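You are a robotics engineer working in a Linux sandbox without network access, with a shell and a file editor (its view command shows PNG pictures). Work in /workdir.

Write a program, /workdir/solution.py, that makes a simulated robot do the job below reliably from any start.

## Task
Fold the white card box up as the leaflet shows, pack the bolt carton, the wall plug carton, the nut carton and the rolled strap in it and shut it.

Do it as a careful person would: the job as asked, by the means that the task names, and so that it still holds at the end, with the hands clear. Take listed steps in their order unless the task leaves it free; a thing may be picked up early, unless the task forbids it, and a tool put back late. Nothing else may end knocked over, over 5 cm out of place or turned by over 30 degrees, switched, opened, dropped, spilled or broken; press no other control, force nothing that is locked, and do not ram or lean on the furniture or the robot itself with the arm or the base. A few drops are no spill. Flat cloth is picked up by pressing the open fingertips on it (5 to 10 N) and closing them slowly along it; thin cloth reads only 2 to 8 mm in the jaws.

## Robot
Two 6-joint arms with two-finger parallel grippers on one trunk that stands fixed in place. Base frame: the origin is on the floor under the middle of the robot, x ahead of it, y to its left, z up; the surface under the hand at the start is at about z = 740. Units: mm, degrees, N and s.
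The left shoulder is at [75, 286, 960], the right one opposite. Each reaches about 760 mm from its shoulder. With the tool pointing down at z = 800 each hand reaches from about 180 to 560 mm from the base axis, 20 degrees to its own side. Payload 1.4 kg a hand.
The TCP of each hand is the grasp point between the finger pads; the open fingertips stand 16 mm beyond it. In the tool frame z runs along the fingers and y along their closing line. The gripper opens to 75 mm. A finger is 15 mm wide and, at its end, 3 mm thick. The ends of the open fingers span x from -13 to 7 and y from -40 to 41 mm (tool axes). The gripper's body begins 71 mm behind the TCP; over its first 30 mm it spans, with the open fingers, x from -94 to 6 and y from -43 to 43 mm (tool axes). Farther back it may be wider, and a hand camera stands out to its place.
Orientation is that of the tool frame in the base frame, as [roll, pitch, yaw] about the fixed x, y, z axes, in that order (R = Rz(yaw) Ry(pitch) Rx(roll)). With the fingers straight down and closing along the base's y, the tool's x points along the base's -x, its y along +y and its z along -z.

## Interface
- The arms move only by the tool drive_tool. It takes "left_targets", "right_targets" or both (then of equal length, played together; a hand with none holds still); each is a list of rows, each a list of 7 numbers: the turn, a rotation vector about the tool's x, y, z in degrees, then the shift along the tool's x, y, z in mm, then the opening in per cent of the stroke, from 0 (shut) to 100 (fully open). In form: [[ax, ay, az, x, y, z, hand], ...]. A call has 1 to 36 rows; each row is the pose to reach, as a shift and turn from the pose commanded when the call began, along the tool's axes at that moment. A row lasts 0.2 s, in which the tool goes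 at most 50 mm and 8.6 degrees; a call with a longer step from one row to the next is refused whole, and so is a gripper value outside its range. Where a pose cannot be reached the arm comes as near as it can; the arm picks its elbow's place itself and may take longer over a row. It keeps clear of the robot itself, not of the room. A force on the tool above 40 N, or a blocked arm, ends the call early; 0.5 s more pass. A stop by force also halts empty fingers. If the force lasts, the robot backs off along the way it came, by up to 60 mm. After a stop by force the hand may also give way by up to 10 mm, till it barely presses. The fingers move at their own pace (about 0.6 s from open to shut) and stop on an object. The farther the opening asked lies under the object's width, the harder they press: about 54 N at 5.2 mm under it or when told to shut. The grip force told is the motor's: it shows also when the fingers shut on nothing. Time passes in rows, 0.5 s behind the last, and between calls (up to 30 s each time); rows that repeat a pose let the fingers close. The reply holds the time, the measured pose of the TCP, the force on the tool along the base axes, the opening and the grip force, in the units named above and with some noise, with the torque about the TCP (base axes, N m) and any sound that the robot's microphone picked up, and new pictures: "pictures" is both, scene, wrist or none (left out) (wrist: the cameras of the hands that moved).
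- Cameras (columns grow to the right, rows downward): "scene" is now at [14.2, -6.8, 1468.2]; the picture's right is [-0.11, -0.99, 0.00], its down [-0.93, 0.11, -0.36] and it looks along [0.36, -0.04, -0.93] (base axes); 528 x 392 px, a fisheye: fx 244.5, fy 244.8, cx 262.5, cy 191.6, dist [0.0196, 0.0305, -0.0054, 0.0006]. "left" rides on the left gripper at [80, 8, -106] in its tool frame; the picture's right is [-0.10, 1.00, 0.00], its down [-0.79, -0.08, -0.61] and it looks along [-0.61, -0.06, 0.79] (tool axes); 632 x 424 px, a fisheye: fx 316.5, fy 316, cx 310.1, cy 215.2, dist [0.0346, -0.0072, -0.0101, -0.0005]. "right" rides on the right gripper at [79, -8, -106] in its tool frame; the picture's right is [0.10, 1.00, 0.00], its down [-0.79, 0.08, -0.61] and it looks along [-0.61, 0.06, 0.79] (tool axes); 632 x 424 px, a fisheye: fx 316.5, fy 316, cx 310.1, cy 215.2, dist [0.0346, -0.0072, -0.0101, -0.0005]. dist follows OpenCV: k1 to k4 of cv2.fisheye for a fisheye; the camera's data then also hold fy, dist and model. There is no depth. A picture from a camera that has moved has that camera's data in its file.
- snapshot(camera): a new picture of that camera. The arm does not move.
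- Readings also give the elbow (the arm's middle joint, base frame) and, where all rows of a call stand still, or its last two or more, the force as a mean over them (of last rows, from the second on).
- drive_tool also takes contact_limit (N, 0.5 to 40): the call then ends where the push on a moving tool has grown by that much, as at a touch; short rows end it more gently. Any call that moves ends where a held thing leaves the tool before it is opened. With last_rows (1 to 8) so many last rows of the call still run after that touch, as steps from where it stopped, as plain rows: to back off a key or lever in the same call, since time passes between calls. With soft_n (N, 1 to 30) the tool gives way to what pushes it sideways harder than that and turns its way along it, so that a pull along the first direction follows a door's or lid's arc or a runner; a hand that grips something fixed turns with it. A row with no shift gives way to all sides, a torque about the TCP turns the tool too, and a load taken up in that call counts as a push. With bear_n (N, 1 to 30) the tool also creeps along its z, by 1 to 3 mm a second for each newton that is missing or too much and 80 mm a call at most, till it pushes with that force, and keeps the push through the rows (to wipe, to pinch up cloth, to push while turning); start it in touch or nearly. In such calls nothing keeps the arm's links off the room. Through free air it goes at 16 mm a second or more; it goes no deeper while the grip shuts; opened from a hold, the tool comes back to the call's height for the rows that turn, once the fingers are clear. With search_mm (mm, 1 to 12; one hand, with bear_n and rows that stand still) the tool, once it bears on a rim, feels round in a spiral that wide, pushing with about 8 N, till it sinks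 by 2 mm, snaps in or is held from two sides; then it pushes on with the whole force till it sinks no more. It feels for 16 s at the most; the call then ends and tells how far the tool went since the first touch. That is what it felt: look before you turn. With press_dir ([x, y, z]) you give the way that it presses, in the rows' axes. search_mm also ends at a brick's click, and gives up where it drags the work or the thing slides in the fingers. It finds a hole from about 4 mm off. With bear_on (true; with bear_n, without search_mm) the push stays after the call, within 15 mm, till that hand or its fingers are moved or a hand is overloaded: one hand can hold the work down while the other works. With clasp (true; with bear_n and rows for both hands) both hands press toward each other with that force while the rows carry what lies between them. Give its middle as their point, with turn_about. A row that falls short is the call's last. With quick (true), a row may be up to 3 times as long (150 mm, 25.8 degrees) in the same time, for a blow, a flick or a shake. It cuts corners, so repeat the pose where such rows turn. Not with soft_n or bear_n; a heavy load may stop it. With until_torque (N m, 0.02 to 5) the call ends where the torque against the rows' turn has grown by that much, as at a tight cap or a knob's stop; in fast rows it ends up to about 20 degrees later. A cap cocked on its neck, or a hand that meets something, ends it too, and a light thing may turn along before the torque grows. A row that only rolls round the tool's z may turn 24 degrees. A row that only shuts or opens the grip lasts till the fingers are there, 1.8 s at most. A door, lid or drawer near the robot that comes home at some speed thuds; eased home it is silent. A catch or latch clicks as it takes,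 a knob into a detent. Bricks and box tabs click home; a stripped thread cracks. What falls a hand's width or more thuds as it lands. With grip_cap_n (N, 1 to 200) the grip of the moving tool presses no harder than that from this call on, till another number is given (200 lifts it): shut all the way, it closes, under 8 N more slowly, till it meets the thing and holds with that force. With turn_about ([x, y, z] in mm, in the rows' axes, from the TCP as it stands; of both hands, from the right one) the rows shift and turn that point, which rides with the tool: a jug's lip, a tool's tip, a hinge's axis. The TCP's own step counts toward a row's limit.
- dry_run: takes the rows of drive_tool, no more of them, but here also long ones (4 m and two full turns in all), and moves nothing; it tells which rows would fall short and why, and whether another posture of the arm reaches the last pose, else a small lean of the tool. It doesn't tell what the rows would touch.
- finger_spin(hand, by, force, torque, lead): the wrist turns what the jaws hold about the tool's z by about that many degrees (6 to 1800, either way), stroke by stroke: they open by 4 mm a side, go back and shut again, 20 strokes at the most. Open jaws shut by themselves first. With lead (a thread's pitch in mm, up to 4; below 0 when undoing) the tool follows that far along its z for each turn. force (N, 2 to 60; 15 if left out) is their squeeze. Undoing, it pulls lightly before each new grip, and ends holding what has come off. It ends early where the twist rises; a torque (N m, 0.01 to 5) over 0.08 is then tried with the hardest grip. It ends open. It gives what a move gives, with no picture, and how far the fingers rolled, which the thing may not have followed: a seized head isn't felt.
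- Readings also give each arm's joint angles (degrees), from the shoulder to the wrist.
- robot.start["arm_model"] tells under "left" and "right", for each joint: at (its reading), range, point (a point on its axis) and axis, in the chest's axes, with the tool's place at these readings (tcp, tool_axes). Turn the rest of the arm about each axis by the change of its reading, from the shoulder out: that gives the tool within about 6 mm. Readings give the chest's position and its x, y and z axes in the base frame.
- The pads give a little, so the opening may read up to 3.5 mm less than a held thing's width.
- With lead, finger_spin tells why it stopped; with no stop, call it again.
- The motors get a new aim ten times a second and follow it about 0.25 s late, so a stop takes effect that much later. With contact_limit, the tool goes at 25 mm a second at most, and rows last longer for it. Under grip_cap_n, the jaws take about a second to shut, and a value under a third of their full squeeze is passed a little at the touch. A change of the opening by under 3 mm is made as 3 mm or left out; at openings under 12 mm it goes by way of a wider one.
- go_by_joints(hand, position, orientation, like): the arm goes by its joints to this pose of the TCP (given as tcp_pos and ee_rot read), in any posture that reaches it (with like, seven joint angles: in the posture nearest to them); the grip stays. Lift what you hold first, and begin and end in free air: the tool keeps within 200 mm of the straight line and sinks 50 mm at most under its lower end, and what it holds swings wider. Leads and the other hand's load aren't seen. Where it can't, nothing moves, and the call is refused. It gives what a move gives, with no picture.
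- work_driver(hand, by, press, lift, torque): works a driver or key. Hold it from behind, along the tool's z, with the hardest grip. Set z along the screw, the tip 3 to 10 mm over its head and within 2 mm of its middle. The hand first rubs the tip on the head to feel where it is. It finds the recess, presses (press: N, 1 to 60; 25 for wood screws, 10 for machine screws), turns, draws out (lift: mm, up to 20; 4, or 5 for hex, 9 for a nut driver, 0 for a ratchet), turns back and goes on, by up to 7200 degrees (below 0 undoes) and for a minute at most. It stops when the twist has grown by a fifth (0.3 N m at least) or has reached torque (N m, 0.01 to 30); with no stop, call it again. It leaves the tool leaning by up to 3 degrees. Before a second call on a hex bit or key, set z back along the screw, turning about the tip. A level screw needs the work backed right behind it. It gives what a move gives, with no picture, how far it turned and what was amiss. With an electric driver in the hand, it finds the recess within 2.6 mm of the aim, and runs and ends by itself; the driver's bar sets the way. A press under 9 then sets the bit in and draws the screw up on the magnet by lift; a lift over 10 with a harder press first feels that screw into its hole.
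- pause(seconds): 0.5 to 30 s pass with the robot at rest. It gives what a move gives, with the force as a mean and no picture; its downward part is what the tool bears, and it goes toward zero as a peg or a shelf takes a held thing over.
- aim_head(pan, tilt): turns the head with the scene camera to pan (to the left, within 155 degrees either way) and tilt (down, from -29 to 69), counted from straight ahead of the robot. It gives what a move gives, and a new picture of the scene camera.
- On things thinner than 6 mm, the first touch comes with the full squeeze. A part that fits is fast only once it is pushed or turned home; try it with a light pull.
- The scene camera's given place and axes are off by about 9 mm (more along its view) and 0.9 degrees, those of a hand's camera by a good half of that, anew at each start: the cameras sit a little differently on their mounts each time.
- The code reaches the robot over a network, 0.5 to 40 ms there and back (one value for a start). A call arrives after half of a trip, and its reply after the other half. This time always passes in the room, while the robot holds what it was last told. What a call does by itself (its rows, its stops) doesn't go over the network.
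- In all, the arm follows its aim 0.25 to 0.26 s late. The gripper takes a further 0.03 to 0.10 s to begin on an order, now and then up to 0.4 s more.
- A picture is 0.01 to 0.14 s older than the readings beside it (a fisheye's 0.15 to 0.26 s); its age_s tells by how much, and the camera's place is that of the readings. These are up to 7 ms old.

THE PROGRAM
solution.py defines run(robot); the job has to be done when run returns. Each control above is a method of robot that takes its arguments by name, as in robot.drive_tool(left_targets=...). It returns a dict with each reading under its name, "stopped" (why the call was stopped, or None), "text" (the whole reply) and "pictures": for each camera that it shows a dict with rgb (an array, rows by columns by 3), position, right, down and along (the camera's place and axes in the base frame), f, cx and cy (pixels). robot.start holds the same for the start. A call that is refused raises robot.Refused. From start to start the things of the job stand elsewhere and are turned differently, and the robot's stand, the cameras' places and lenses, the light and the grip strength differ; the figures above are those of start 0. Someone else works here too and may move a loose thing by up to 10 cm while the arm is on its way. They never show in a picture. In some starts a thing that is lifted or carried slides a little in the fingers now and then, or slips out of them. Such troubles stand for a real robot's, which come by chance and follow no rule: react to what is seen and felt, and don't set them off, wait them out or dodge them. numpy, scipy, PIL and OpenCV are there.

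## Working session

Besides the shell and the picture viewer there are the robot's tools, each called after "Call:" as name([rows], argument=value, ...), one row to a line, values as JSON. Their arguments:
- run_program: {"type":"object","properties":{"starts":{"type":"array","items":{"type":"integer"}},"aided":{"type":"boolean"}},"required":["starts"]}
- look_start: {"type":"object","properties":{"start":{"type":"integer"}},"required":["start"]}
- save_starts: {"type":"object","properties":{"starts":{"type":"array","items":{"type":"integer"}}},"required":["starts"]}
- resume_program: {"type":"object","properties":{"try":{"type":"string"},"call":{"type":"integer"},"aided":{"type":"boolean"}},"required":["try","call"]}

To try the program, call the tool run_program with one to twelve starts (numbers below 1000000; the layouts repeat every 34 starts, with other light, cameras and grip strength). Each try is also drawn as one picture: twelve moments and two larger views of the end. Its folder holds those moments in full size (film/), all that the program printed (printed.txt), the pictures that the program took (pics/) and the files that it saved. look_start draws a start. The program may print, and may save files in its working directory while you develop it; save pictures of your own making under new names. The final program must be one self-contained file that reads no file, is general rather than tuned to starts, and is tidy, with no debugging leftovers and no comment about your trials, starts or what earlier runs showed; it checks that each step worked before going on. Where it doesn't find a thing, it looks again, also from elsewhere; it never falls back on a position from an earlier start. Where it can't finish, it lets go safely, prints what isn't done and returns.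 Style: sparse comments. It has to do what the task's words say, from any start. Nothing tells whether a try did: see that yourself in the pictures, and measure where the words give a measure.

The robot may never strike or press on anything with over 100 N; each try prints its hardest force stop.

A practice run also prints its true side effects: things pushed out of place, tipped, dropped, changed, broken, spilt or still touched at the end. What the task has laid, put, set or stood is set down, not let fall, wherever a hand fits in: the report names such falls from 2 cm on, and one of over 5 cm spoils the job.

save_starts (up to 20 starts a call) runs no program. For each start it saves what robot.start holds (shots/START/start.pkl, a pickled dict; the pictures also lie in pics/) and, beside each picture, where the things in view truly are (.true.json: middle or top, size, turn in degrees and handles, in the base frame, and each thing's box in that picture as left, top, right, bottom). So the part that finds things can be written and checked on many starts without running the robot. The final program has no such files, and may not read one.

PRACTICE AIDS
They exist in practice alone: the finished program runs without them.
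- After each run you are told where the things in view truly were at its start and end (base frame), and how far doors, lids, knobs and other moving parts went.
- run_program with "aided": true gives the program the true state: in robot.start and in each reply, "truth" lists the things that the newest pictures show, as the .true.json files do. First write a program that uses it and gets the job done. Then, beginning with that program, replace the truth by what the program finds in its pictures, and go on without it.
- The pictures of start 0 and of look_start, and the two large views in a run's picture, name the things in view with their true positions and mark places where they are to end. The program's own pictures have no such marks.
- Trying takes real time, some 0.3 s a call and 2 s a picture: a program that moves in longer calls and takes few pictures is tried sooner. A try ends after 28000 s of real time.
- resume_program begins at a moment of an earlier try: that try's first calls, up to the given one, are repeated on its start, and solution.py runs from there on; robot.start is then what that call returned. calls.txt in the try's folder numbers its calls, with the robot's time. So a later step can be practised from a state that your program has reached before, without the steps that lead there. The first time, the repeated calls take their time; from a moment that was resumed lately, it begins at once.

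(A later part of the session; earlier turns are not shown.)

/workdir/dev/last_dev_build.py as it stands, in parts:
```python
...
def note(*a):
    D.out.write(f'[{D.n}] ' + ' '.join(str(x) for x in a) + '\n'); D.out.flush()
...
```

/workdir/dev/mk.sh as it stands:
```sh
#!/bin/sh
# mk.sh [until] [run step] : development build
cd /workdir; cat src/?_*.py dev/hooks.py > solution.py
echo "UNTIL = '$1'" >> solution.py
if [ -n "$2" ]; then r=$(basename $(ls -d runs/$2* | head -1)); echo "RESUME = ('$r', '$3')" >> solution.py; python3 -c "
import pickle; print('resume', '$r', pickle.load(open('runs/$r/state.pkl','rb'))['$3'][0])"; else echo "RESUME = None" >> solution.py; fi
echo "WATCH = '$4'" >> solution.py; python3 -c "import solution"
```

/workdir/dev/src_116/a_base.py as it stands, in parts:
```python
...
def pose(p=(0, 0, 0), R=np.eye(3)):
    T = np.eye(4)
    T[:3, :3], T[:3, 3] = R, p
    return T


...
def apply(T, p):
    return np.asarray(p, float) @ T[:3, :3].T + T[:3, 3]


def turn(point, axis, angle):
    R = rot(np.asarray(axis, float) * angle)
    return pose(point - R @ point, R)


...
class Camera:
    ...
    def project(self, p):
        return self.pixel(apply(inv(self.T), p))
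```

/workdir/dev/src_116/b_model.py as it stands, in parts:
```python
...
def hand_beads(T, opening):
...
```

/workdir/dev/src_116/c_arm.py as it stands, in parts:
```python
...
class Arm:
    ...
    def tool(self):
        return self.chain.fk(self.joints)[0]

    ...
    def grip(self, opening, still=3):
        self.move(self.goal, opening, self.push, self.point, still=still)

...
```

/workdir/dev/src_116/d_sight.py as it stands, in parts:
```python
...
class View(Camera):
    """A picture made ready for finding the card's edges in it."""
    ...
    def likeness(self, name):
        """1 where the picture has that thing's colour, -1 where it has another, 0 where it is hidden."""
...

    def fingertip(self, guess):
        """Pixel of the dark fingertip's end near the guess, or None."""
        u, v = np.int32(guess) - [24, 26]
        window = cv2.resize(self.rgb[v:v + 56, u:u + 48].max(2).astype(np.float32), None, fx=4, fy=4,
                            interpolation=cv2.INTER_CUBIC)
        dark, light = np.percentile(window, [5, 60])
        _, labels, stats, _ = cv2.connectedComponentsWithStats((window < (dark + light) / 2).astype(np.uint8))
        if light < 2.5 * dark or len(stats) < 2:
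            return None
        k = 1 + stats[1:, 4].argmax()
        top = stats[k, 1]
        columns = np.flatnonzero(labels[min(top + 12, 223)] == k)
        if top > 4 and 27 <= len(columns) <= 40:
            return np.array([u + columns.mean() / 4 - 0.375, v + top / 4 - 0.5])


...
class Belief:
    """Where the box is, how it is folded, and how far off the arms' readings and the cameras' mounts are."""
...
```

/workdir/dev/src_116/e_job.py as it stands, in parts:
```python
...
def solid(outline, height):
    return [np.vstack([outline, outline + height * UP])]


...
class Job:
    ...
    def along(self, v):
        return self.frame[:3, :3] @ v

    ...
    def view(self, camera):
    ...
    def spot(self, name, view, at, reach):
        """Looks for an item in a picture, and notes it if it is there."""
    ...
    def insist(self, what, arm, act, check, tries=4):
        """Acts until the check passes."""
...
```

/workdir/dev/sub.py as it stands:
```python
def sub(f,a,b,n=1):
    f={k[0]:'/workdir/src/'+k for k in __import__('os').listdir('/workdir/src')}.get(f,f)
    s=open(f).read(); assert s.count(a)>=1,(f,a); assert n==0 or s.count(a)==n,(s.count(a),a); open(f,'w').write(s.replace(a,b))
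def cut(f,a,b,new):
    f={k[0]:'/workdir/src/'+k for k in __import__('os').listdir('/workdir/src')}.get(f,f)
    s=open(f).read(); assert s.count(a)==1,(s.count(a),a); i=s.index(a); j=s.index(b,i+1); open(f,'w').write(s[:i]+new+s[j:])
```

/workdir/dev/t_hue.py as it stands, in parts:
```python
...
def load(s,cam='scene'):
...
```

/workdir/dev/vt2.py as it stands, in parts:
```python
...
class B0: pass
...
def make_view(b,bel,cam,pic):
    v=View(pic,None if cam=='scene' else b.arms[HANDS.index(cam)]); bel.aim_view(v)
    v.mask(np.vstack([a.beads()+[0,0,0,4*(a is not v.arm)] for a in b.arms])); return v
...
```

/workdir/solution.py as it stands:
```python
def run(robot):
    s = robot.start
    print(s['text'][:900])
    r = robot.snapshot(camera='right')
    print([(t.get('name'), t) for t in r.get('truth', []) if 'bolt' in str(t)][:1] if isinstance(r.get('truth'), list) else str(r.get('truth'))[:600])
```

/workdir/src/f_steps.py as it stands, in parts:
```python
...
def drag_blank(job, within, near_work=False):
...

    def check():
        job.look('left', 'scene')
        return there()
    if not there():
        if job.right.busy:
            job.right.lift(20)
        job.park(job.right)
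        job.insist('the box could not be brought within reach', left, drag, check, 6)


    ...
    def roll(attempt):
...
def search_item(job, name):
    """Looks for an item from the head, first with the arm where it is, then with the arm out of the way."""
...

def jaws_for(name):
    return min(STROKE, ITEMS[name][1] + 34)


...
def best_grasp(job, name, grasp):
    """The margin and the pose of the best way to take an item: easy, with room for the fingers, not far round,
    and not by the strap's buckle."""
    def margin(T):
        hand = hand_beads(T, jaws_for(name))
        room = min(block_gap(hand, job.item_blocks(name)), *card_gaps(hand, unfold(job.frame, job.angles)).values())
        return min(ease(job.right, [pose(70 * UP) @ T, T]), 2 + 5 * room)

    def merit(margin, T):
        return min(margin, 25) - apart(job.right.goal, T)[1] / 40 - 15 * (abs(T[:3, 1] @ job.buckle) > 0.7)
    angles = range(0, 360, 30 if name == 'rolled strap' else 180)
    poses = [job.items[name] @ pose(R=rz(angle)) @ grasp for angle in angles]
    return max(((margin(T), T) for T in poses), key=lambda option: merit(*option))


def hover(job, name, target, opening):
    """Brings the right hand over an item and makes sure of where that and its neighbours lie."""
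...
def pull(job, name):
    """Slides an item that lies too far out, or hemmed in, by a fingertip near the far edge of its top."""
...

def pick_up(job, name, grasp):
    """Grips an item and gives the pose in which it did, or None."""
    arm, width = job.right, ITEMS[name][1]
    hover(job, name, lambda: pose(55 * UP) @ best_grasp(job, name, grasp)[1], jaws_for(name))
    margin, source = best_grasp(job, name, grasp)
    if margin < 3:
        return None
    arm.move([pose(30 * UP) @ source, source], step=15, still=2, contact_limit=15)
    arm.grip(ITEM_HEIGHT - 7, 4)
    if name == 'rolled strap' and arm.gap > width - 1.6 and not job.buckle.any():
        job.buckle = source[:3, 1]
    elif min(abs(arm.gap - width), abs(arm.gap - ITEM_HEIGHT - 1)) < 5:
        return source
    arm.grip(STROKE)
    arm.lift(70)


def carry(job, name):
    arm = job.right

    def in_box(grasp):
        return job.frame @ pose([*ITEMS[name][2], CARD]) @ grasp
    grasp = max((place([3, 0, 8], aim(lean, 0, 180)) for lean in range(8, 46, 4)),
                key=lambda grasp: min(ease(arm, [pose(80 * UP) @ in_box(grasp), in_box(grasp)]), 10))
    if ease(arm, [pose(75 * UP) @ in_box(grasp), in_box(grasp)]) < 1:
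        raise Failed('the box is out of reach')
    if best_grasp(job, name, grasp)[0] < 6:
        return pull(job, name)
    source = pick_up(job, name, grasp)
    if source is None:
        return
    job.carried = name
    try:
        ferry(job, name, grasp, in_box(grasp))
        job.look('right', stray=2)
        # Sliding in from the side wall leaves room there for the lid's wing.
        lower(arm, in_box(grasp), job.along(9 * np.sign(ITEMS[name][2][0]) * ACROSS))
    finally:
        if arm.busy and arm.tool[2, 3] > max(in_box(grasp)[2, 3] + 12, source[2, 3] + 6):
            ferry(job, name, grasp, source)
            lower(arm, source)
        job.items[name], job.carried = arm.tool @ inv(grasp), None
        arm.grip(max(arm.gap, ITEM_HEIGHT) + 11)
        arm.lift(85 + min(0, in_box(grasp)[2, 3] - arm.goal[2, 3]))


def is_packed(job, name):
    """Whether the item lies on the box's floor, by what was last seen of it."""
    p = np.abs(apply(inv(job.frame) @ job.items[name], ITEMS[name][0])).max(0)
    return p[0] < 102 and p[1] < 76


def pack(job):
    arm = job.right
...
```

Call:
resume_program(try="119_start557283", call=296, aided=true)

```text
start 557283: the program ran to its end; ended at 634 s after 1 calls; force stops 0; side effects: bolt carton is still touched; picture: runs/120_start557283/film.png
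truly, at the start (base frame, mm): white card box middle [379.0, 165.0, 741.0], turned -2.0 degrees; bolt carton middle [469.0, -197.0, 763.0], turned 101.0 degrees; white card box inside top [379.0, 167.0, 743.0], turned -2.0 degrees; wall plug carton middle [536.0, -163.0, 763.0], turned 101.0 degrees; nut carton middle [617.0, -198.0, 763.0], turned 101.0 degrees; rolled strap middle [662.0, -113.0, 763.0], turned 101.0 degrees; white card box front wall middle [376.0, 62.0, 741.0], turned to -0.0 degrees (shut 90.0, open 0.0); white card box back wall middle [381.0, 268.0, 741.0], turned to -0.0 degrees (shut 90.0, open 0.0); white card box left side middle [251.0, 168.0, 741.0], turned to -0.0 degrees (shut 90.0, open 0.0); white card box wall top middle [375.0, 32.0, 741.0], turned to -0.0 degrees (shut 90.0, open 0.0); white card box right side middle [507.0, 162.0, 741.0], turned to 0.0 degrees (shut 90.0, open 0.0); white card box left front ear middle [248.0, 66.0, 741.0], turned to -0.0 degrees (shut 90.0, open 0.0); white card box left back ear middle [253.0, 271.0, 741.0], turned to 0.0 degrees (shut 90.0, open 0.0); wax tin lid middle [370.0, -460.0, 746.0], turned -90.0 degrees; wax pad middle [330.0, -388.0, 750.0], turned -90.0 degrees; white card box inner wall middle [374.0, 3.0, 741.0], turned to -0.0 degrees (shut 90.0, open 0.0)
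truly, at the end (base frame, mm): white card box middle [353.0, 84.0, 741.0], turned 37.0 degrees; bolt carton middle [502.0, -223.0, 773.0], turned 108.0 degrees; white card box inside top [352.0, 85.0, 743.0], turned 37.0 degrees; wall plug carton middle [536.0, -163.0, 763.0], turned 101.0 degrees; nut carton middle [617.0, -198.0, 763.0], turned 101.0 degrees; rolled strap middle [662.0, -113.0, 763.0], turned 101.0 degrees; fittings board middle [572.0, -177.0, 746.0], turned 101.0 degrees; wax tin middle [370.0, -315.0, 761.0], turned -90.0 degrees; duster middle [570.0, -396.0, 762.0], its own corners [[646.0, -474.0, 741.0], [677.0, -362.0, 743.0], [523.0, -338.0, 741.0], [498.0, -529.0, 741.0]], 28% lying open; white card box left front ear middle [339.0, -18.0, 769.0], turned to 89.6 degrees (shut 90.0, open 0.0); white card box front wall middle [399.0, 23.0, 768.0], turned to 89.5 degrees (shut 90.0, open 0.0); white card box wall top middle [397.0, 25.0, 795.0], turned to 83.7 degrees (shut 90.0, open 0.0); white card box inner wall middle [395.0, 28.0, 769.0], turned to 95.5 degrees (shut 90.0, open 0.0); wax pad middle [330.0, -388.0, 750.0], turned -90.0 degrees; white card box right front ear middle [455.0, 69.0, 769.0], turned to 89.6 degrees (shut 90.0, open 0.0); white card box right lid wing middle [342.0, 263.0, 842.0], turned to 85.3 degrees (shut 90.0, open 0.0)
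truly, parts that move: white card box front wall turns from 90 (shut) to 0 (open) degrees: -0 at the start, -4.7 to 90.6 on the way, 89.5 at the end; white card box back wall turns from 90 (shut) to 0 (open) degrees: -0 at the start, -1.4 to 40 on the way, 31.8 at the end; white card box left side turns from 90 (shut) to 0 (open) degrees: -0 at the start, -0 to 138.6 on the way, 88.9 at the end; white card box wall top turns from 90 (shut) to 0 (open) degrees: -0 at the start, -0.3 to 90.8 on the way, 83.7 at the end; white card box right side turns from 90 (shut) to 0 (open) degrees: 0 at the start, 0 to 141 on the way, 88.9 at the end; white card box left front ear turns from 90 (shut) to 0 (open) degrees: -0 at the start, -8.1 to 151.4 on the way, 89.6 at the end; white card box left back ear turns from 90 (shut) to 0 (open) degrees: 0 at the start, -8 to 152.3 on the way, 88.3 at the end; white card box inner wall turns from 90 (shut) to 0 (open) degrees: -0 at the start, -0 to 110.8 on the way, 95.5 at the end
clock: 633.9
left_tcp_pos: [281.0, 517.4, 921.0]
left_ee_rot: [-178.8, 3.8, -131.9]
left_wrist_force: [0.1, 0.1, 0.0]
left_mean force: [-0.38, -0.36, 0.12]
left_wrist_torque: [-0.01, 0.02, -0.02]
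left_opening: 36.0
left_grasp_force: 0.2
left_joint angles: [-45.5, 15.4, 0.0, 100.0, 60.7, 89.0, 2.6]
left_elbow: [122.7, 364.1, 1214.1]
right_tcp_pos: [474.3, -198.1, 778.3]
right_ee_rot: [178.3, 6.8, 101.5]
right_wrist_force: [0.4, 0.3, 1.8]
right_mean force: [0.75, 0.53, 2.79]
right_wrist_torque: [-0.01, -0.04, 0.01]
right_opening: 70.0
right_grasp_force: 0.4
right_joint angles: [10.6, 43.6, 0.0, 90.8, 43.7, 96.7, 88.9]
right_elbow: [259.0, -262.9, 1151.1]
right joints allow a turn about the tool's z of: [20.0, -210.0]
chest position: [0.2, -0.1, 959.8]
chest axes: [[1.0, 0.0, 0.0], [0.0, 1.0, 0.0], [0.0, 0.0, 1.0]]
head pan, tilt: [0.1, 60.0]
[('bolt carton', {'name': 'bolt carton', 'centre': [502.0, -223.0, 773.0], 'size': [112.0, 36.0, 22.0], 'yaw': 108.0, 'tilt': 59, 'foot_top_z': [752.0, 794.0]})]
```

```bash
cd /workdir && cp dev/cand_118.py solution.py && cat dev/vt2.py | head -30 | cut -c1-200; cat dev/t_place.py | head -30 | cut -c1-220; grep -n "def look\|def _look\|K.append\|LOOKS" -A6 dev/hooks.py | head -60 | cut -c1-220; nproc
```

```text
"""offline vision tests on logged pictures"""
import sys,pickle,glob,time,numpy as np
exec(''.join(open(f).read() for f in sorted(glob.glob('/workdir/src/[a-e]_*.py'))))
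np.set_printoptions(suppress=True,linewidth=190,precision=1)
SHORT = {'left side': 'near side', 'right side': 'far side', 'left front ear': 'near front ear', 'right front ear': 'far front ear', 'left back ear': 'near back ear', 'right back ear': 'far back ear',
DQ = {'left': np.array([-0.06, -0.1, 0.12, 0.46, 0.74, -0.88]), 'right': np.array([0.3, -0.02, -0.09, -0.62, 1.02, -1.68])}
MT = {'left':[1.11,-3.25,1.05,-0.1,-0.15,-0.2],'right':[-0.53,2.75,2.17,-0.38,-0.44,-0.51]}
class B0: pass
def setup(start=0):
    b=B0(); b.now=pickle.load(open(f'/workdir/shots/{start}/start.pkl','rb')); b.arms=[Arm(b,h) for h in HANDS]; return b
def truth(now):
    ang={SHORT[t['name'][15:]]:t['now'] for t in now.get('truth',[]) if 'now' in t and t['name'][15:] in SHORT}
    box=[t for t in now.get('truth',[]) if t['name']=='white card box']
    if not box: return None,ang
    t=box[0]; F=pose(t['centre'],rz(t['yaw'])@rx(t['tilt']))@pose([0,0,-1.5]); G=F@inv(turn(PIVOT,ACROSS,t['tilt']))
    return np.array([*G[:2,3],t['yaw'],t['tilt']]),ang
def make_view(b,bel,cam,pic):
    v=View(pic,None if cam=='scene' else b.arms[HANDS.index(cam)]); bel.aim_view(v)
    v.mask(np.vstack([a.beads()+[0,0,0,4*(a is not v.arm)] for a in b.arms])); return v
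def draw(v,bel,K=1.0,text=''):
    bel.aim_view(v)
    im=v.rgb[...,::-1].copy(); im[v.hidden>0]=im[v.hidden>0]*[1,0.7,1]; off=np.zeros(2)
    if not v.arm:
        off=np.clip(v.project(bel.frame[:3,3])-[105,70],0,[317,250]).astype(int); im=im[off[1]:off[1]+141,off[0]:off[0]+210]; K*=3
    im=cv2.resize(im,None,fx=K,fy=K,interpolation=cv2.INTER_AREA if K<1 else cv2.INTER_CUBIC)
    i,p,uv,t,n,sure=v.edges(bel.frame,bel.angles); s,st=v.contrast(uv,t,n,sure,1.5)
    for a,d,su,g in zip(uv-off,t,sure,np.nan_to_num(st).max(1)):
        col=((0,200,0) if su else (255,160,0)) if g>0.077 else ((0,0,255) if su else (0,160,255))
        cv2.line(im,tuple(np.int32(((a-d*.6+.5)*K-.5)*16)),tuple(np.int32(((a+d*.6+.5)*K-.5)*16)),col,1,cv2.LINE_AA,4)
    im=np.ascontiguousarray(im[::-1,::-1]) if v.arm else im
exec(open('/workdir/dev/vt2.py').read())
import glob,sys
for d in sorted(glob.glob(f'/workdir/runs/{sys.argv[1]}_*')):
    try: M=pickle.load(open(d+'/state.pkl','rb')); st=M['shut'][1]
    except Exception as e: continue
    box,things=st[5],st[6]
    if box is None: continue
    F=pose([box[0],box[1],740],rz(box[2])); out=[]
    for n in ITEMS:
        t=things[n]; T=inv(F)@pose(t['centre'],rz(t['yaw'])); o=apply(T,ITEMS[n][0])
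        out.append('%s %4.0f %4.0f z%.0f [%3.0f]'%(n[:4],T[0,3]-ITEMS[n][2][0],T[1,3]-ITEMS[n][2][1],T[2,3],np.abs(o[:,0]).max()))
    print(d[14:].ljust(18),' | '.join(out))
2
```

```bash
cd /workdir && cat > dev/held_set.py <<'E'
exec(open('/workdir/dev/vt2.py').read())
import glob,sys
out=[]
for d in sorted(glob.glob('/workdir/runs/1[01][0-9]_*')):
    try: L,K=pickle.load(open(d+'/log.pkl','rb'))
    except Exception as e: continue
    for k in K:
        if not k['at'].startswith('carry'): continue
        for l in L:
            if k['n0']<l['n']<=k['n'] and 'right' in l['now'].get('pictures',{}):
                s,x,P,arms,tr=k['state'][:5]
                if not s.get('carried') or len(x)!=len(Belief().x): continue
                s=dict(s); s['now']={a:b for a,b in s['now'].items() if a!='pictures'}
                out.append((d[14:],l['n'],s,x,P,arms,l['now']['pictures']['right'],l['now'].get('truth')))
                break
print(len(out)); pickle.dump(out,open('/workdir/dev/held.pkl','wb'))
E
time python3 dev/held_set.py
```

```text
269
real	0m11.386s
user	0m8.581s
sys	0m2.463s
```

```bash
cd /workdir && cat > dev/t_held.py <<'E'
exec(open('/workdir/dev/vt2.py').read())
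def rim_of(name):
    outline = ITEMS[name][0]
    return np.linspace(outline, np.roll(outline, 1, 0), 5).reshape(-1, 3)
def slip(self, name, T):
    like, body = self.likeness(name), solid(rim_of(name), ITEM_HEIGHT)[0]
    def overlap(shift):
        inside = np.zeros(like.shape, np.float32)
        cv2.fillConvexPoly(inside, cv2.convexHull(np.int32(self.project(apply(T, body + shift * ACROSS)))), 1)
        return (like * inside).sum(), inside.sum()
    d = max(range(-50, 51, 2), key=overlap)
    return d, overlap(d)[0]/overlap(d)[1]
R=[]
for d,n,s,x,P,arms,pic,tr in pickle.load(open('/workdir/dev/held.pkl','rb')):
    b=B0(); b.now=s['now']; b.arms=[Arm(b,h) for h in HANDS]
    for u,w in zip(b.arms,arms): u.__dict__.update(w)
    bel=Belief(); bel.x,bel.P=x,P
    v=make_view(b,bel,'right',pic); v.white=s['white']['right']
    name=s['carried']; arm=b.arms[1]
    T=arm.tool@inv(arm.goal)@s['items'][name]
    t=[t for t in tr or [] if t['name']==name]
    e=apply(inv(T),t[0]['centre']) if t else np.zeros(3)*np.nan
    sh,sc=slip(v,name,T)
    R.append((name,sh,sc,e[0],e[1],e[2],t[0].get('tilt',0) if t else -1,arm.gap,d,n))
for name in ITEMS:
    A=np.array([r[1:8] for r in R if r[0]==name],float)
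    print(name,len(A)); print(np.nanpercentile(A*[1,100,1,1,1,1,1],[0,5,50,95,100],axis=0))
for r in R:
    if abs(r[1])>5 or abs(r[3])>5: print(r[0],r[8],r[9],np.round(r[1:8],2))
E
time python3 dev/t_held.py | head -70
```

```text
bolt carton 68
[[ -6.   54.   -9.4 -16.4   3.6   0.   35.3]
 [ -4.   60.2  -7.5 -10.6   4.8   0.   35.4]
 [  2.   72.6   0.3  -0.7  10.7   1.   35.5]
 [  4.   80.4   8.5   7.1  13.1   1.   35.6]
 [  8.   82.1  11.   10.9  14.5   3.   35.7]]
wall plug carton 67
[[ -2.   70.   -8.7 -16.    3.    0.   35.8]
 [ -1.4  75.1  -6.2  -9.8   7.1   0.   36.1]
 [  2.   80.9   0.2  -1.1  10.3   1.   37.5]
 [  6.   85.9   8.2   6.5  13.2   1.   38.2]
 [  8.   89.7  13.    9.8  19.3   1.   38.2]]
nut carton 67
[[ -6.   67.7  -9.1 -20.2   2.9   0.   38.9]
 [  0.   73.   -5.8 -12.7   5.4   0.   39.1]
 [  2.   79.9   2.3  -0.3  10.4   1.   39.3]
 [  8.   87.8  11.7   8.3  13.6   1.   39.8]
 [ 14.   89.3  14.7  13.4  16.    4.   39.8]]
rolled strap 67
[[ -2.    9.8  -8.3 -21.2   5.6   0.   44.8]
 [  2.   18.8  -5.3 -13.7   6.7   0.   45. ]
 [  4.   61.5   3.4   0.5  11.6   1.   45.3]
 [ 12.   89.1  10.8  11.3  15.2   1.   48.9]
 [ 16.   90.7  14.5  14.2  18.7   1.   50. ]]
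rolled strap 108_start300 332 [ 8.   0.3 10.9  0.2 15.   0.  45.2]
nut carton 108_start300 344 [ 2.   0.8 10.6 -0.7 11.7  1.  39.3]
wall plug carton 108_start300 356 [ 4.   0.8  9.5 -2.6 11.2  0.  38.1]
bolt carton 108_start300 378 [ 4.   0.7 11.  -1.5 11.6  1.  35.5]
rolled strap 108_start301 328 [14.   0.4  6.  11.1 18.1  1.  45.5]
wall plug carton 108_start301 352 [ 2.   0.9  6.   3.  19.3  1.  37.6]
bolt carton 108_start301 373 [-2.   0.8  8.2  6.  14.5  0.  35.6]
nut carton 108_start303 338 [  2.    0.8   5.9 -12.2   9.4   0.   39.3]
rolled strap 108_start303 349 [  6.    0.9   7.6 -10.8  11.4   1.   45.5]
bolt carton 108_start304 308 [ 2.   0.8 -9.2 -6.2 11.8  1.  35.5]
wall plug carton 108_start304 320 [ 2.   0.9 -6.  -4.6 12.5  0.  37.4]
nut carton 108_start304 332 [ 2.   0.9 -9.1 -5.2 13.1  1.  39.4]
rolled strap 108_start304 360 [ 6.   0.9 -3.5 -4.8 11.8  0.  45.8]
nut carton 108_start305 379 [ 6.   0.8  1.7 12.8 13.   1.  39.4]
nut carton 108_start307 360 [ 14.    0.8  12.  -12.8   7.8   0.   39.8]
wall plug carton 108_start307 372 [ 6.   0.8  5.7 -9.2  7.   1.  38.2]
rolled strap 108_start308 292 [  4.    0.2   5.4 -21.2   5.6   0.   45.6]
nut carton 108_start308 304 [  8.    0.8  14.7 -18.1   3.1   1.   39.4]
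wall plug carton 108_start308 316 [  4.    0.8   7.  -15.9   3.6   1.   37.9]
rolled strap 108_start309 360 [ 4.   0.8  5.5  0.5 10.9  1.  45.5]
rolled strap 108_start310 307 [ 4.   0.5 -5.8  7.  14.2  1.  44.8]
nut carton 108_start310 319 [ 2.   0.8 -6.7  6.4 12.5  1.  39.1]
wall plug carton 108_start310 331 [ 2.   0.8 -6.5  7.  10.8  0.  36.9]
bolt carton 108_start310 346 [ 0.   0.7 -7.7  6.   8.4  0.  35.3]
rolled strap 109_start312 314 [ 10.    0.4   0.4 -13.6  10.1   0.   45.1]
bolt carton 109_start312 371 [-2.   0.7 -9.4 -9.1  8.4  2.  35.4]
rolled strap 109_start313 324 [ 6.   0.8  3.1  2.4 11.7  1.  49.8]
bolt carton 109_start314 304 [ 0.   0.7  8.5  3.1 11.8  1.  35.6]
wall plug carton 109_start314 325 [ 2.   0.9  7.6  1.9 11.8  1.  38.1]
nut carton 109_start314 346 [ 4.   0.8  9.6  5.2 11.7  1.  39.3]
rolled strap 109_start314 373 [ 8.   0.9 14.6  8.5 12.2  0.  45.4]
rolled strap 109_start316 356 [ 6.   0.7  3.2 -3.4 11.5  0.  48.8]
rolled strap 109_start318 304 [ 6.   0.4 10.1 -2.4 11.   0.  45.2]
nut carton 109_start318 316 [ 2.   0.7 11.  -2.9  7.7  1.  39.8]
wall plug carton 109_start318 338 [ 2.   0.8  6.3 -3.8 11.4  0.  37.1]
bolt carton 109_start318 359 [ 2.   0.7  8.7 -3.3  8.8  1.  35.5]
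rolled strap 109_start319 311 [ 6.   0.3  4.5 -2.9  6.2  1.  45.1]
bolt carton 109_start320 333 [ 6.   0.6  8.4 -3.2  9.7  1.  35.4]
wall plug carton 109_start320 345 [ 4.   0.8  5.7 -4.2  7.8  1.  38.1]
nut carton 109_start320 367 [ 6.   0.7  9.1 -3.3  7.1  1.  39.2]
rolled strap 109_start320 406 [ 4.   0.8  7.6 -1.8  9.4  1.  45.1]
rolled strap 109_start321 327 [ 6.   0.9  3.4 -9.7  9.5  1.  45.2]
nut carton 109_start321 347 [10.   0.9  5.1 -8.5 10.4  1.  39.3]
bolt carton 109_start322 401 [-2.   0.6 -6.3  4.3  4.6  3.  35.4]
nut carton 109_start341 327 [  6.    0.8   7.2 -13.1   5.6   1.   39.3]
wall plug carton 109_start341 348 [  8.    0.8   6.5 -12.    7.4   0.   38.2]Exception ignored on flushing sys.stdout:
BrokenPipeError: [Errno 32] Broken pipe

real	0m20.095s
user	0m19.758s
sys	0m0.452s
```

```bash
cd /workdir && python3 dev/t_place.py 116 | cut -c1-150; python3 dev/t_place.py 117 | cut -c1-150; cut -c1-200 dev/hooks.py | sed -n 1,200p | grep -n "def \|^[A-Za-z_]* *=" | head -40
```

```text
116_start301       bolt   -4    1 z14 [ 82] | wall   -5   -2 z14 [ 85] | nut    -4   -1 z14 [ 48] | roll   -0    1 z14 [ 80]
116_start308       bolt   -0   -2 z14 [ 78] | wall    2   -3 z14 [ 78] | nut     5   -2 z14 [ 58] | roll    3    0 z14 [ 84]
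116_start316       bolt   -8   -2 z14 [ 86] | wall   -3   -1 z14 [ 82] | nut    -2   -0 z14 [ 50] | roll   -1   -1 z14 [ 80]
116_start332       bolt   -0   -1 z14 [ 78] | wall   -0   -1 z14 [ 80] | nut     3   -0 z14 [ 55] | roll    7   -0 z14 [ 87]
116_start333       bolt    2    1 z14 [ 76] | wall    3    1 z14 [ 77] | nut     4   -1 z14 [ 56] | roll    7   -3 z14 [ 88]
116_start356       bolt   -1    1 z14 [ 79] | wall    0   -1 z14 [ 79] | nut     0    1 z14 [ 52] | roll    8   -1 z14 [ 89]
116_start514       bolt    3   -1 z14 [ 75] | wall    2   -2 z14 [ 78] | nut     1   -2 z14 [ 52] | roll    7   -2 z14 [ 88]
116_start520       bolt   -8   -1 z14 [ 86] | wall   -4   -3 z14 [ 84] | nut    -4   -1 z14 [ 48] | roll   -2   -1 z14 [ 79]
116_start650       bolt   -1   -2 z14 [ 80] | wall    6   -2 z14 [ 74] | nut     4   -2 z14 [ 56] | roll    3   -3 z14 [ 84]
116_start661       bolt    1   -3 z14 [ 77] | wall    3   -4 z14 [ 77] | nut     5   -4 z14 [ 57] | roll    5   -0 z14 [ 86]
117_start356       bolt   -2    0 z14 [ 81] | wall   -2   -0 z14 [ 82] | nut    -2    1 z14 [ 50] | roll    7   -1 z14 [ 88]
117_start700       bolt    0   -1 z14 [ 78] | wall    2    0 z14 [ 78] | nut     2    1 z14 [ 53] | roll    3    2 z14 [ 84]
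117_start701       bolt   -0    1 z14 [ 78] | wall   -1   -3 z14 [ 81] | nut     7    1 z14 [ 59] | roll    5   -2 z14 [ 86]
117_start702       bolt   -1   -1 z14 [ 79] | wall    2   -2 z14 [ 78] | nut     6   -0 z14 [ 58] | roll   -0   -0 z14 [ 81]
6:SHORT = {'left side': 'near side', 'right side': 'far side', 'left front ear': 'near front ear', 'right front ear': 'far front ear', 'left back ear': 'near back ear', 'right back ear': 'far back ear',
7:def abbr(k): return k if ' ' not in k else ''.join(w[0] for w in k.split())
8:WATCH = ''
10:def note(*a):
12:def where(skip=2):
18:def freeze(job):
22:def thaw(state, robot):
29:def dev_call(job, control, **k):
43:def dev_look(job, *cams, **k):
50:_view = Job.view
51:def dev_view(job, c):
54:def report(job, cams):
61:def dev_spot(job, name, view, at, reach):
65:def dev_rows(arm, *a):
73:def save():
77:def run(robot):
85:    def wrap(step):
86:        def dev_run(job):
```

```bash
cd /workdir && cp -r src dev/src_118 && python3 - <<'E'
exec(open('dev/sub.py').read())
sub('d','''    def fingertip(self, guess):''','''    def slip(self, name, body, T):
        """How far an item, given by points on it, lies from the pose T along its length."""
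        like = self.likeness(name)

        def overlap(shift):
            inside = np.zeros(like.shape, np.float32)
            cv2.fillConvexPoly(inside, cv2.convexHull(np.int32(self.project(apply(T, body + shift * ACROSS)))), 1)
            return (like * inside).sum()
        return abs(max(range(-50, 51, 2), key=overlap))

    def fingertip(self, guess):''')
sub('f','''def jaws_for(name):
    return min(STROKE, ITEMS[name][1] + 34)
''','''def extent(job, name):
    """Corners of the rectangle that an item takes up in the box's frame, by what was last seen of it."""
    p = apply(inv(job.frame) @ job.items[name], ITEMS[name][0])[:, :2]
    return np.array([p.min(0), p.max(0)])


def is_packed(job, name):
    return (np.abs(extent(job, name)) < [102, 76]).all()


def off_place(job, name):
    outline, _, middle = ITEMS[name]
    return np.abs(extent(job, name) - middle - [outline.min(0)[:2], outline.max(0)[:2]]).max()


def jaws_for(job, name):
    return min(STROKE, ITEMS[name][1] + (13 if is_packed(job, name) else 34))
''')
sub('f','''def is_packed(job, name):
    """Whether the item lies on the box's floor, by what was last seen of it."""
    p = np.abs(apply(inv(job.frame) @ job.items[name], ITEMS[name][0])).max(0)
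    return p[0] < 102 and p[1] < 76


''','')
sub('f','''    and not by the strap's buckle."""
    def margin(T):
        hand = hand_beads(T, jaws_for(name))
''','''    and not by the strap's buckle. In the box the fingers may brush its walls and the other items."""
    def margin(T):
        hand = hand_beads(T, jaws_for(job, name))
''')
sub('f','''T]), 2 + 5 * room)''','''T]), 2 + 5 * room + 35 * is_packed(job, name))''')
sub('f','''def pick_up(job, name, grasp):
    """Grips an item and gives the pose in which it did, or None."""
    arm, width = job.right, ITEMS[name][1]
    hover(job, name, lambda: pose(55 * UP) @ best_grasp(job, name, grasp)[1], jaws_for(name))
''','''def pick_up(job, name, grasp, leeway):
    """Grips an item by its middle and gives the pose in which it did, or None."""
    arm, width, jaws = job.right, ITEMS[name][1], jaws_for(job, name)
    hover(job, name, lambda: pose(55 * UP) @ best_grasp(job, name, grasp)[1], jaws)
''')
sub('f','''    elif min(abs(arm.gap - width), abs(arm.gap - ITEM_HEIGHT - 1)) < 5:
        return source
    arm.grip(STROKE)
''','''    elif min(abs(arm.gap - width), abs(arm.gap - ITEM_HEIGHT - 1)) < 5:
        body = solid(rim_of(name), ITEM_HEIGHT)[0]
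        if name == 'rolled strap' or job.view('right').slip(name, body, arm.tool @ inv(grasp)) < leeway:
            return source
    arm.grip(jaws)
''')
sub('f','''def carry(job, name):''','''def carry(job, name, attempt):''')
sub('f','''        return pull(job, name)
    source = pick_up(job, name, grasp)
''','''        return None if is_packed(job, name) else pull(job, name)
    source = pick_up(job, name, grasp, 16 + 3 * attempt)
''')
sub('f','''        def check():
            if not job.spot(name, job.view('right'), job.items[name][:3, 3], 130):
                search_item(job, name)
            return is_packed(job, name)
        if not is_packed(job, name):
            job.insist(f'the {name} is not in the box', arm, lambda _: carry(job, name), check, 8)
        job.unpacked.remove(name)
        del job.items[name]
''','''        # An item off its place would be in the way of the next one or of the lid, so it is set down anew.
        limits = itertools.chain([10, 12, 15], itertools.repeat(np.inf))

        def done():
            return is_packed(job, name) and off_place(job, name) < next(limits)

        def check():
            if not job.spot(name, job.view('right'), job.items[name][:3, 3], 130):
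                search_item(job, name)
            return done()
        if not done():
            job.insist(f'the {name} is not in the box', arm, lambda attempt: carry(job, name, attempt), check, 10)
        job.unpacked.remove(name)
    job.items.clear()
''')
E
sed -n 8,110p dev/hooks.py | cut -c1-260
```

```text
WATCH = ''
class D: n = 0; log = []; out = None; truth = {}; box = None; things = {}; shown = {}; looks = []; marks = {}; fresh = set()
def note(*a):
    D.out.write(f'[{D.n}] ' + ' '.join(str(x) for x in a) + '\n'); D.out.flush()
def where(skip=2):
    f, names = sys._getframe(skip), []
    while f and f.f_code.co_name not in ('run', 'dev_run'):
        if f.f_code.co_name not in ('<lambda>', 'insist', 'look', 'call', 'send', 'move', 'play', 'act') and not f.f_code.co_name.startswith('dev_'): names.append(f.f_code.co_name)
        f = f.f_back
    return '<'.join(names[:3])
def freeze(job):
    s = {k: v for k, v in job.__dict__.items() if k not in ('robot', 'arms', 'left', 'right', 'views', 'belief', 'now')}
    s['now'] = {k: v for k, v in job.now.items() if k not in ('pictures', 'truth')}
    return copy.deepcopy((s, job.belief.x, job.belief.P, [{k: v for k, v in a.__dict__.items() if k not in ('job', 'chain')} for a in job.arms], D.truth, D.box, D.things))
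def thaw(state, robot):
    s, x, P, arms, D.truth, D.box, D.things = copy.deepcopy(state)
    class R: start = s['now']
    job = Job(R); job.robot = robot; job.__dict__.update(s); job.belief.x, job.belief.P = x, P
    for a, d in zip(job.arms, arms): a.__dict__.update(d)
    return job
_call, _look, _spot, _rows, _travel, _send = Job.call, Job.look, Job.spot, Arm.rows, Job.travel, Arm.send
def dev_call(job, control, **k):
    r = _call(job, control, **k); D.n += 1
    for t in r.get('truth', []) if r.get('pictures') else []:
        if 'now' in t: D.truth[SHORT.get(t['name'][15:], t['name'])] = t['now']; D.fresh.add(SHORT.get(t['name'][15:]))
        elif t['name'] == 'white card box':
            G = pose(t['centre'], rz(t['yaw']) @ rx(t['tilt'])) @ pose([0, 0, -1.5]) @ inv(turn(PIVOT, ACROSS, t['tilt'])); D.box = np.array([*G[:2, 3], t['yaw'], t['tilt']])
        else: D.things[t['name']] = t
    for l in r['text'].split('\n'):
        if 'out of reach' in l or l.startswith(('heard', 'stopped')): note('  !!', where(), l[:150])
    if r.get('stopped') == 'stopped by force': note('  !!', where(), 'late stop', r.get('stops so far'))
    D.log.append(dict(n=D.n, name=control, at=where(), now={k: v for k, v in r.items() if k not in ('text',)}, cmd={a.h: a.cmd for a in job.arms}, want={a.h: a.goal for a in job.arms}, tool={a.h: a.tool for a in job.arms}, push={a.h: a.push for a in job.arms},
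    if WATCH and control == 'drive_tool' and where().split('<')[0] == WATCH.split(':')[0]:
        for c in WATCH.split(':')[1:]: dev_call(job, 'snapshot', camera=c)
    return r
def dev_look(job, *cams, **k):
    state, n0 = freeze(job), D.n; D.fresh = set(); t = time.time()
    job.views = []
    try: _look(job, *cams, **k)
    finally:
        D.looks.append(dict(n0=n0, n=D.n, state=state, cams=cams, args=k, after=freeze(job), at=where()))
        report(job, ''.join(v.name[0] for v in job.views))
_view = Job.view
def dev_view(job, c):
    v = _view(job, c); job.views = getattr(job, 'views', [])[-3:] + [v]; return v
Job.view = dev_view
def report(job, cams):
    b = job.belief; q = b.judge(job.views); est = np.r_[b['box'], b['tilt']]; bits = []
    for name in NAMES[1:]:
        tr = D.truth.get(name) if name in D.fresh else None
        if abs(b[name] - D.shown.get(name, 0)) > 2.5 or tr is not None and abs(tr - b[name]) > 4:
            bits.append(f'{abbr(name)}={b[name]:.0f}' + (f'({tr:.0f})' + '*' * int(abs(tr - b[name]) > 6) if tr is not None else '')); D.shown[name] = b[name]
    note(where(3), cams, 'q %.0f %.2f' % q, est.round().astype(int), 'err', (est - D.box) if D.box is not None else '', *bits)
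def dev_spot(job, name, view, at, reach):
    ok = _spot(job, name, view, at, reach); t = D.things.get(name); T = job.items.get(name)
    note(where(), 'spot', name, view.name, ok and T[:3, 3].round(), ok and t and ('err', T[:3, 3] + 11 * UP - t['centre'], round((yaw_of(T) - t['yaw'] + 90) % 180 - 90), 'tilt', t.get('tilt')))
    return ok
def dev_rows(arm, *a):
    rows = _rows(arm, *a); worst = np.full(5, 999.); other = arm.other.beads(); q = arm.readings; blocks = arm.job.blocks(); held = [b for n, b in zip([0] * (len(blocks) - len(arm.job.items)) + list(arm.job.items), blocks) if not n or not any(k in where() for 
    for G, gap in rows[::2] + rows[-1:]:
        q, _ = arm.chain.ik(G, q); balls = arm_beads(arm.chain, q + arm.zero, gap)
        worst = np.minimum(worst, [q[2], bead_gap(balls, other), min((q - arm.chain.lo).min(), (arm.chain.hi - q).min()), plate_gap(balls), block_gap(balls, held)])
    if (worst < [30, 15, 1, 4, 3]).any(): note('  LOW elbow/gap/limit/plate/block', where(), arm.h, worst, q)
    return rows
Job.call, Job.look, Job.spot, Arm.rows = dev_call, dev_look, dev_spot, dev_rows
def save():
    pickle.dump(D.marks, open('state.pkl', 'wb')); pickle.dump((D.log, D.looks), open('log.pkl', 'wb'))
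real_run, real_job = run, Job
class Until(Exception): pass
def run(robot):
    global Job, STEPS
    D.out = open('notes.txt', 'w'); first = 0; D.n, D.log, D.looks, D.truth, D.box, D.things, D.shown, D.marks = 0, [], [], {}, None, {}, {}, {}
    all_steps = STEPS; names = [s.__name__ for s, _ in STEPS]
    if RESUME:
        D.marks = pickle.load(open(f'/workdir/runs/{RESUME[0]}/state.pkl', 'rb')); first = names.index(RESUME[1])
        D.n, state = D.marks[RESUME[1]]; job = thaw(state, robot); D.marks = {k: v for k, v in D.marks.items() if k in names[:first]}
        Job = lambda robot: job
    def wrap(step):
        def dev_run(job):
            D.marks.setdefault(step.__name__, (D.n, freeze(job))); note('==', step.__name__, 'clock', job.now['clock'])
            if step.__name__ == UNTIL: raise Until
            try: step(job)
            except Exception as e:
                note('FAILED', repr(e), '' if isinstance(e, Failed) else traceback.format_exc()); print('FAILED in', step.__name__, repr(e)); raise
            if step.__name__ == 'shut': print('all steps done'); note('DONE')
        return dev_run
    STEPS = [(wrap(s), w) for s, w in all_steps[first:]]
    try: real_run(robot)
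    except Until: pass
    except Exception: note('FAILED', traceback.format_exc()); print('CRASH')
    finally: Job, STEPS = real_job, all_steps
    save()
```

```bash
cd /workdir && cat > dev/inject.py <<'E'

_hover, _lower, _off, _slip = hover, lower, off_place, View.slip
OFF = {'bolt carton': (28, 0, 0), 'wall plug carton': (14, 0, 12), 'nut carton': (20, 0, -15), 'rolled strap': (14, 0, 0)}
def once(job, key):
    seen = job.__dict__.setdefault('injected', set())
    return key not in seen and not seen.add(key)
def hover(job, name, target, opening):
    _hover(job, name, target, opening)
    if opening and name != 'rolled strap' and once(job, 'grasp' + name):
        job.items[name] = job.items[name] @ pose([24 if name != 'wall plug carton' else -24, 0, 0]); note('INJECT grasp', name)
def lower(arm, T, aside=0):
    job = arm.job
    if np.ndim(aside) and once(job, 'place' + job.carried):
        x, y, a = OFF[job.carried]
        T = pose(job.along([x, y, 0])) @ turn(T[:3, 3], UP, a) @ T; aside = 0 * aside; note('INJECT place', job.carried)
    _lower(arm, T, aside)
def off_place(job, name):
    d = _off(job, name); note('OFF', name, round(d, 1)); return d
def dev_slip(view, name, body, T):
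    d = _slip(view, name, body, T); note('SLIP', name, d); return d
View.slip = dev_slip
E
sh dev/mk.sh "" 117_start700 pack && cat dev/inject.py >> solution.py && python3 -c "import solution"
```

```text
resume 117_start700 278
```

Call:
resume_program(try="117_start700", call=278, aided=true)

```text
start 700: the program ran to its end; ended at 854 s after 132 calls; force stops 0; side effects: none; picture: runs/121_start700/film.png
truly, at the start (base frame, mm): white card box middle [447.0, 210.0, 741.0], turned -4.0 degrees; bolt carton middle [502.0, -140.0, 763.0], turned 87.0 degrees; white card box inside top [447.0, 212.0, 743.0], turned -4.0 degrees; wall plug carton middle [576.0, -125.0, 763.0], turned 87.0 degrees; nut carton middle [645.0, -179.0, 763.0], turned 87.0 degrees; rolled strap middle [710.0, -108.0, 763.0], turned 87.0 degrees; wax tin middle [420.0, -315.0, 761.0], turned -90.0 degrees; white card box left front ear middle [312.0, 117.0, 741.0], turned to -0.0 degrees (shut 90.0, open 0.0); white card box left side middle [319.0, 219.0, 741.0], turned to -0.0 degrees (shut 90.0, open 0.0); white card box front wall middle [440.0, 107.0, 741.0], turned to -0.0 degrees (shut 90.0, open 0.0); white card box wall top middle [438.0, 78.0, 741.0], turned to -0.0 degrees (shut 90.0, open 0.0); white card box inner wall middle [436.0, 48.0, 741.0], turned to -0.0 degrees (shut 90.0, open 0.0); wax pad middle [380.0, -388.0, 750.0], turned -90.0 degrees; white card box left back ear middle [326.0, 321.0, 741.0], turned to 0.0 degrees (shut 90.0, open 0.0); fittings board middle [607.0, -147.0, 746.0], turned 87.0 degrees; white card box back wall middle [454.0, 313.0, 741.0], turned to -0.0 degrees (shut 90.0, open 0.0)
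truly, at the end (base frame, mm): white card box middle [373.0, 86.0, 741.0], turned 37.0 degrees; bolt carton middle [373.0, 49.0, 754.0], turned 37.0 degrees; white card box inside top [372.0, 87.0, 743.0], turned 37.0 degrees; wall plug carton middle [323.0, 81.0, 754.0], turned 38.0 degrees; nut carton middle [392.0, 134.0, 754.0], turned 22.0 degrees; rolled strap middle [710.0, -108.0, 763.0], turned 87.0 degrees; white card box right back ear middle [386.0, 189.0, 768.0], turned to 87.8 degrees (shut 90.0, open 0.0); white card box right side middle [455.0, 148.0, 768.0], turned to 89.1 degrees (shut 90.0, open 0.0); white card box wall top middle [418.0, 28.0, 795.0], turned to 86.6 degrees (shut 90.0, open 0.0); white card box back wall middle [313.0, 166.0, 755.0], turned to 29.3 degrees (shut 90.0, open 0.0); white card box inner wall middle [415.0, 31.0, 769.0], turned to 92.6 degrees (shut 90.0, open 0.0); white card box right front ear middle [476.0, 71.0, 768.0], turned to 89.6 degrees (shut 90.0, open 0.0); white card box front wall middle [420.0, 25.0, 768.0], turned to 89.5 degrees (shut 90.0, open 0.0); white card box right lid wing middle [362.0, 265.0, 840.0], turned to 85.5 degrees (shut 90.0, open 0.0); white card box left back ear middle [271.0, 101.0, 768.0], turned to 88.4 degrees (shut 90.0, open 0.0); white card box lid middle [274.0, 217.0, 826.0], turned to 25.8 degrees (shut 90.0, open 0.0)
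truly, parts that move: white card box left front ear turns from 90 (shut) to 0 (open) degrees: -0 at the start, -8.6 to 151.9 on the way, 89.6 at the end; white card box left side turns from 90 (shut) to 0 (open) degrees: -0 at the start, -0 to 138.8 on the way, 89 at the end; white card box front wall turns from 90 (shut) to 0 (open) degrees: -0 at the start, -3.1 to 90.5 on the way, 89.5 at the end; white card box wall top turns from 90 (shut) to 0 (open) degrees: -0 at the start, -0.3 to 97.1 on the way, 86.6 at the end; white card box inner wall turns from 90 (shut) to 0 (open) degrees: -0 at the start, -0 to 109.9 on the way, 92.6 at the end; white card box left back ear turns from 90 (shut) to 0 (open) degrees: 0 at the start, -8.6 to 152.4 on the way, 88.4 at the end; white card box back wall turns from 90 (shut) to 0 (open) degrees: -0 at the start, -1.3 to 39.1 on the way, 29.3 at the end; white card box left lid wing turns from 90 (shut) to 0 (open) degrees: 0 at the start, 0 to 144.6 on the way, 83.8 at the end
FAILED in pack Failed('the right arm cannot reach [491.  85. 885.]')
The right arm stays where it is: the right arm cannot reach [430.  52. 841.].
FAILED in pack Failed('the right arm cannot reach [385. 118. 827.]')
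The right arm stays where it is: the right arm cannot reach [430.  52. 841.].
FAILED in pack Failed('the right arm cannot reach [385. 118. 827.]')
The right arm stays where it is: the right arm cannot reach [430.  52. 841.].
FAILED in pack Failed('the right arm cannot reach [385. 118. 827.]')
The right arm stays where it is: the right arm cannot reach [430.  52. 841.].
FAILED in pack Failed('the right arm cannot reach [385. 118. 827.]')
The right arm stays where it is: the right arm cannot reach [430.  52. 841.].
FAILED in pack Failed('the right arm cannot reach [385. 118. 827.]')
The right arm stays where it is: the right arm cannot reach [430.  52. 841.].
Stopped: the right arm cannot reach [385. 118. 827.]. Not done: packing, shutting the lid, sliding the box in from the bench's edge.
```

```bash
cd /workdir && grep -v "hover<pick_up<carry spot .* False" runs/121_start700/notes.txt | head -62 | cut -c1-190
```

```text
[278] == pack clock 609.0
[283] pack rs q 85 0.79 [368  87  37   0] err [-4.7  0.7  0.4 -0. ] wall=89(90) top=88(87) inner=91(93) back=30(29) lid=25 flap=59 ns=89(89) nfe=91(90) nbe=89(88) nw=85 fs=90(89) ffe=88(90) 
[284] search_item<pack spot bolt carton scene False False
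[286] search_item<pack spot bolt carton scene [ 498. -137.  752.] ('err', array([-3.8,  3. ,  0.5]), 1, 'tilt', 0)
[287] search_item<pack spot wall plug carton scene [ 571. -122.  752.] ('err', array([-5. ,  3.4,  0.5]), -2, 'tilt', 0)
[288] search_item<pack spot nut carton scene [ 639. -174.  752.] ('err', array([-6.1,  4.9,  0.5]), -8, 'tilt', 0)
[289] search_item<pack spot rolled strap scene [ 705. -103.  752.] ('err', array([-5.3,  5.3,  0.5]), -87, 'tilt', 0)
[291] hover<hover<pick_up spot bolt carton right [ 502. -141.  752.] ('err', array([-0.2, -1. ,  0.5]), -2, 'tilt', 0)
[291] hover<hover<pick_up spot wall plug carton right [ 575. -129.  752.] ('err', array([-1.4, -4. ,  0.5]), 1, 'tilt', 0)
[291] hover<hover<pick_up spot nut carton right False False
[291] hover<hover<pick_up spot rolled strap right False False
[291] INJECT grasp bolt carton
[294] SLIP bolt carton 50
[297] check<pack spot bolt carton right [ 500. -144.  752.] ('err', array([-3.3, -2.9,  0.5]), 0, 'tilt', 0)
[299] hover<hover<pick_up spot bolt carton right [ 501. -140.  752.] ('err', array([-2.1,  0.7,  0.5]), 0, 'tilt', 0)
[299] hover<hover<pick_up spot wall plug carton right [ 572. -125.  752.] ('err', array([-4.3,  0.3,  0.5]), 1, 'tilt', 0)
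[299] hover<hover<pick_up spot nut carton right False False
[299] hover<hover<pick_up spot rolled strap right False False
[302] SLIP bolt carton 2
[306] carry<pack r q 44 0.70 [368  86  38   0] err [-4.7  0.2  0.6  0. ]
[306] INJECT place bolt carton
[311] check<pack spot bolt carton right [387.  66. 743.] ('err', array([-5.8, -1.4,  0.2]), 1, 'tilt', 0)
[311] OFF bolt carton 24.6
[313] hover<hover<pick_up spot bolt carton right [389.  66. 743.] ('err', array([-3.8, -0.6,  0.2]), 1, 'tilt', 0)
[313] hover<hover<pick_up spot wall plug carton right False False
[313] hover<hover<pick_up spot nut carton right False False
[313] hover<hover<pick_up spot rolled strap right False False
[316] SLIP bolt carton 2
[319] carry<pack r q 48 0.73 [369  85  38   0] err [-4.4 -0.7  0.7  0. ]
[324] check<pack spot bolt carton right [368.  48. 744.] ('err', array([-5.4, -1.2,  0.5]), -1, 'tilt', 0)
[324] OFF bolt carton 4.6
[326] hover<hover<pull spot wall plug carton right [ 568. -121.  752.] ('err', array([-8.3,  3.5,  0.5]), -2, 'tilt', 0)
[326] hover<hover<pull spot nut carton right False False
[326] hover<hover<pull spot rolled strap right False False
[326]   LOW elbow/gap/limit/plate/block pull<carry<pack right [ 72.  495.5  29.3  66.    2.2] [14.7 54.9 75.  31.1 89.1 87.7]
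[327]   LOW elbow/gap/limit/plate/block pull<carry<pack right [ 75.3 487.3  31.3  66.   -1.8] [  8.   38.2 105.   19.8  88.   80.2]
[332] pull<carry<pack spot wall plug carton right [ 500. -187.  752.] ('err', array([-7.2, -1.3,  0.5]), 1, 'tilt', 0)
[333] check<pack spot wall plug carton right [ 500. -187.  752.] ('err', array([-7.2, -1.3,  0.5]), 1, 'tilt', 0)
[336] hover<hover<pick_up spot wall plug carton right [ 505. -189.  752.] ('err', array([-2. , -2.5,  0.5]), 1, 'tilt', 0)
[336] hover<hover<pick_up spot nut carton right False False
[336] hover<hover<pick_up spot rolled strap right False False
[336] INJECT grasp wall plug carton
[339] SLIP wall plug carton 26
[342] check<pack spot wall plug carton right [ 504. -190.  752.] ('err', array([-4.4, -4.5,  0.5]), 3, 'tilt', 0)
[344] hover<hover<pick_up spot wall plug carton right [ 506. -192.  752.] ('err', array([-2.4, -5.7,  0.5]), 1, 'tilt', 0)
[344] hover<hover<pick_up spot nut carton right False False
[344] hover<hover<pick_up spot rolled strap right False False
[347] SLIP wall plug carton 6
[351] carry<pack r q 58 0.77 [367  85  38   0] err [-5.8 -0.9  0.6  0. ]
[351] INJECT place wall plug carton
[356] check<pack spot wall plug carton right [331.  95. 744.] ('err', array([-2.9, -0.8,  0.6]), 0, 'tilt', 0)
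[356] OFF wall plug carton 22.9
[358] hover<hover<pick_up spot wall plug carton right [331.  96. 744.] ('err', array([-2.5, -0.4,  0.6]), -2, 'tilt', 0)
[358] hover<hover<pick_up spot nut carton right False False
[358] hover<hover<pick_up spot rolled strap right False False
[361] SLIP wall plug carton 4
[364] carry<pack r q 58 0.71 [368  85  37   0] err [-5.3 -1.3  0.5  0. ]
[369] check<pack spot wall plug carton right [315.  79. 744.] ('err', array([-7.4, -2.2,  0.7]), -2, 'tilt', 0)
[369] OFF wall plug carton 4.3
[371] hover<hover<pull spot nut carton right [ 637. -176.  752.] ('err', array([-8.1,  2.9,  0.5]), -2, 'tilt', 0)
[371] hover<hover<pull spot rolled strap right [ 700. -108.  752.] ('err', array([-9.9,  0.3,  0.5]), -87, 'tilt', 0)
[371]   LOW elbow/gap/limit/plate/block pull<carry<pack right [ 68.2 509.2  28.7  66.   -1.8] [ 7.2 59.8 70.9 21.5 88.4 87.9]
```

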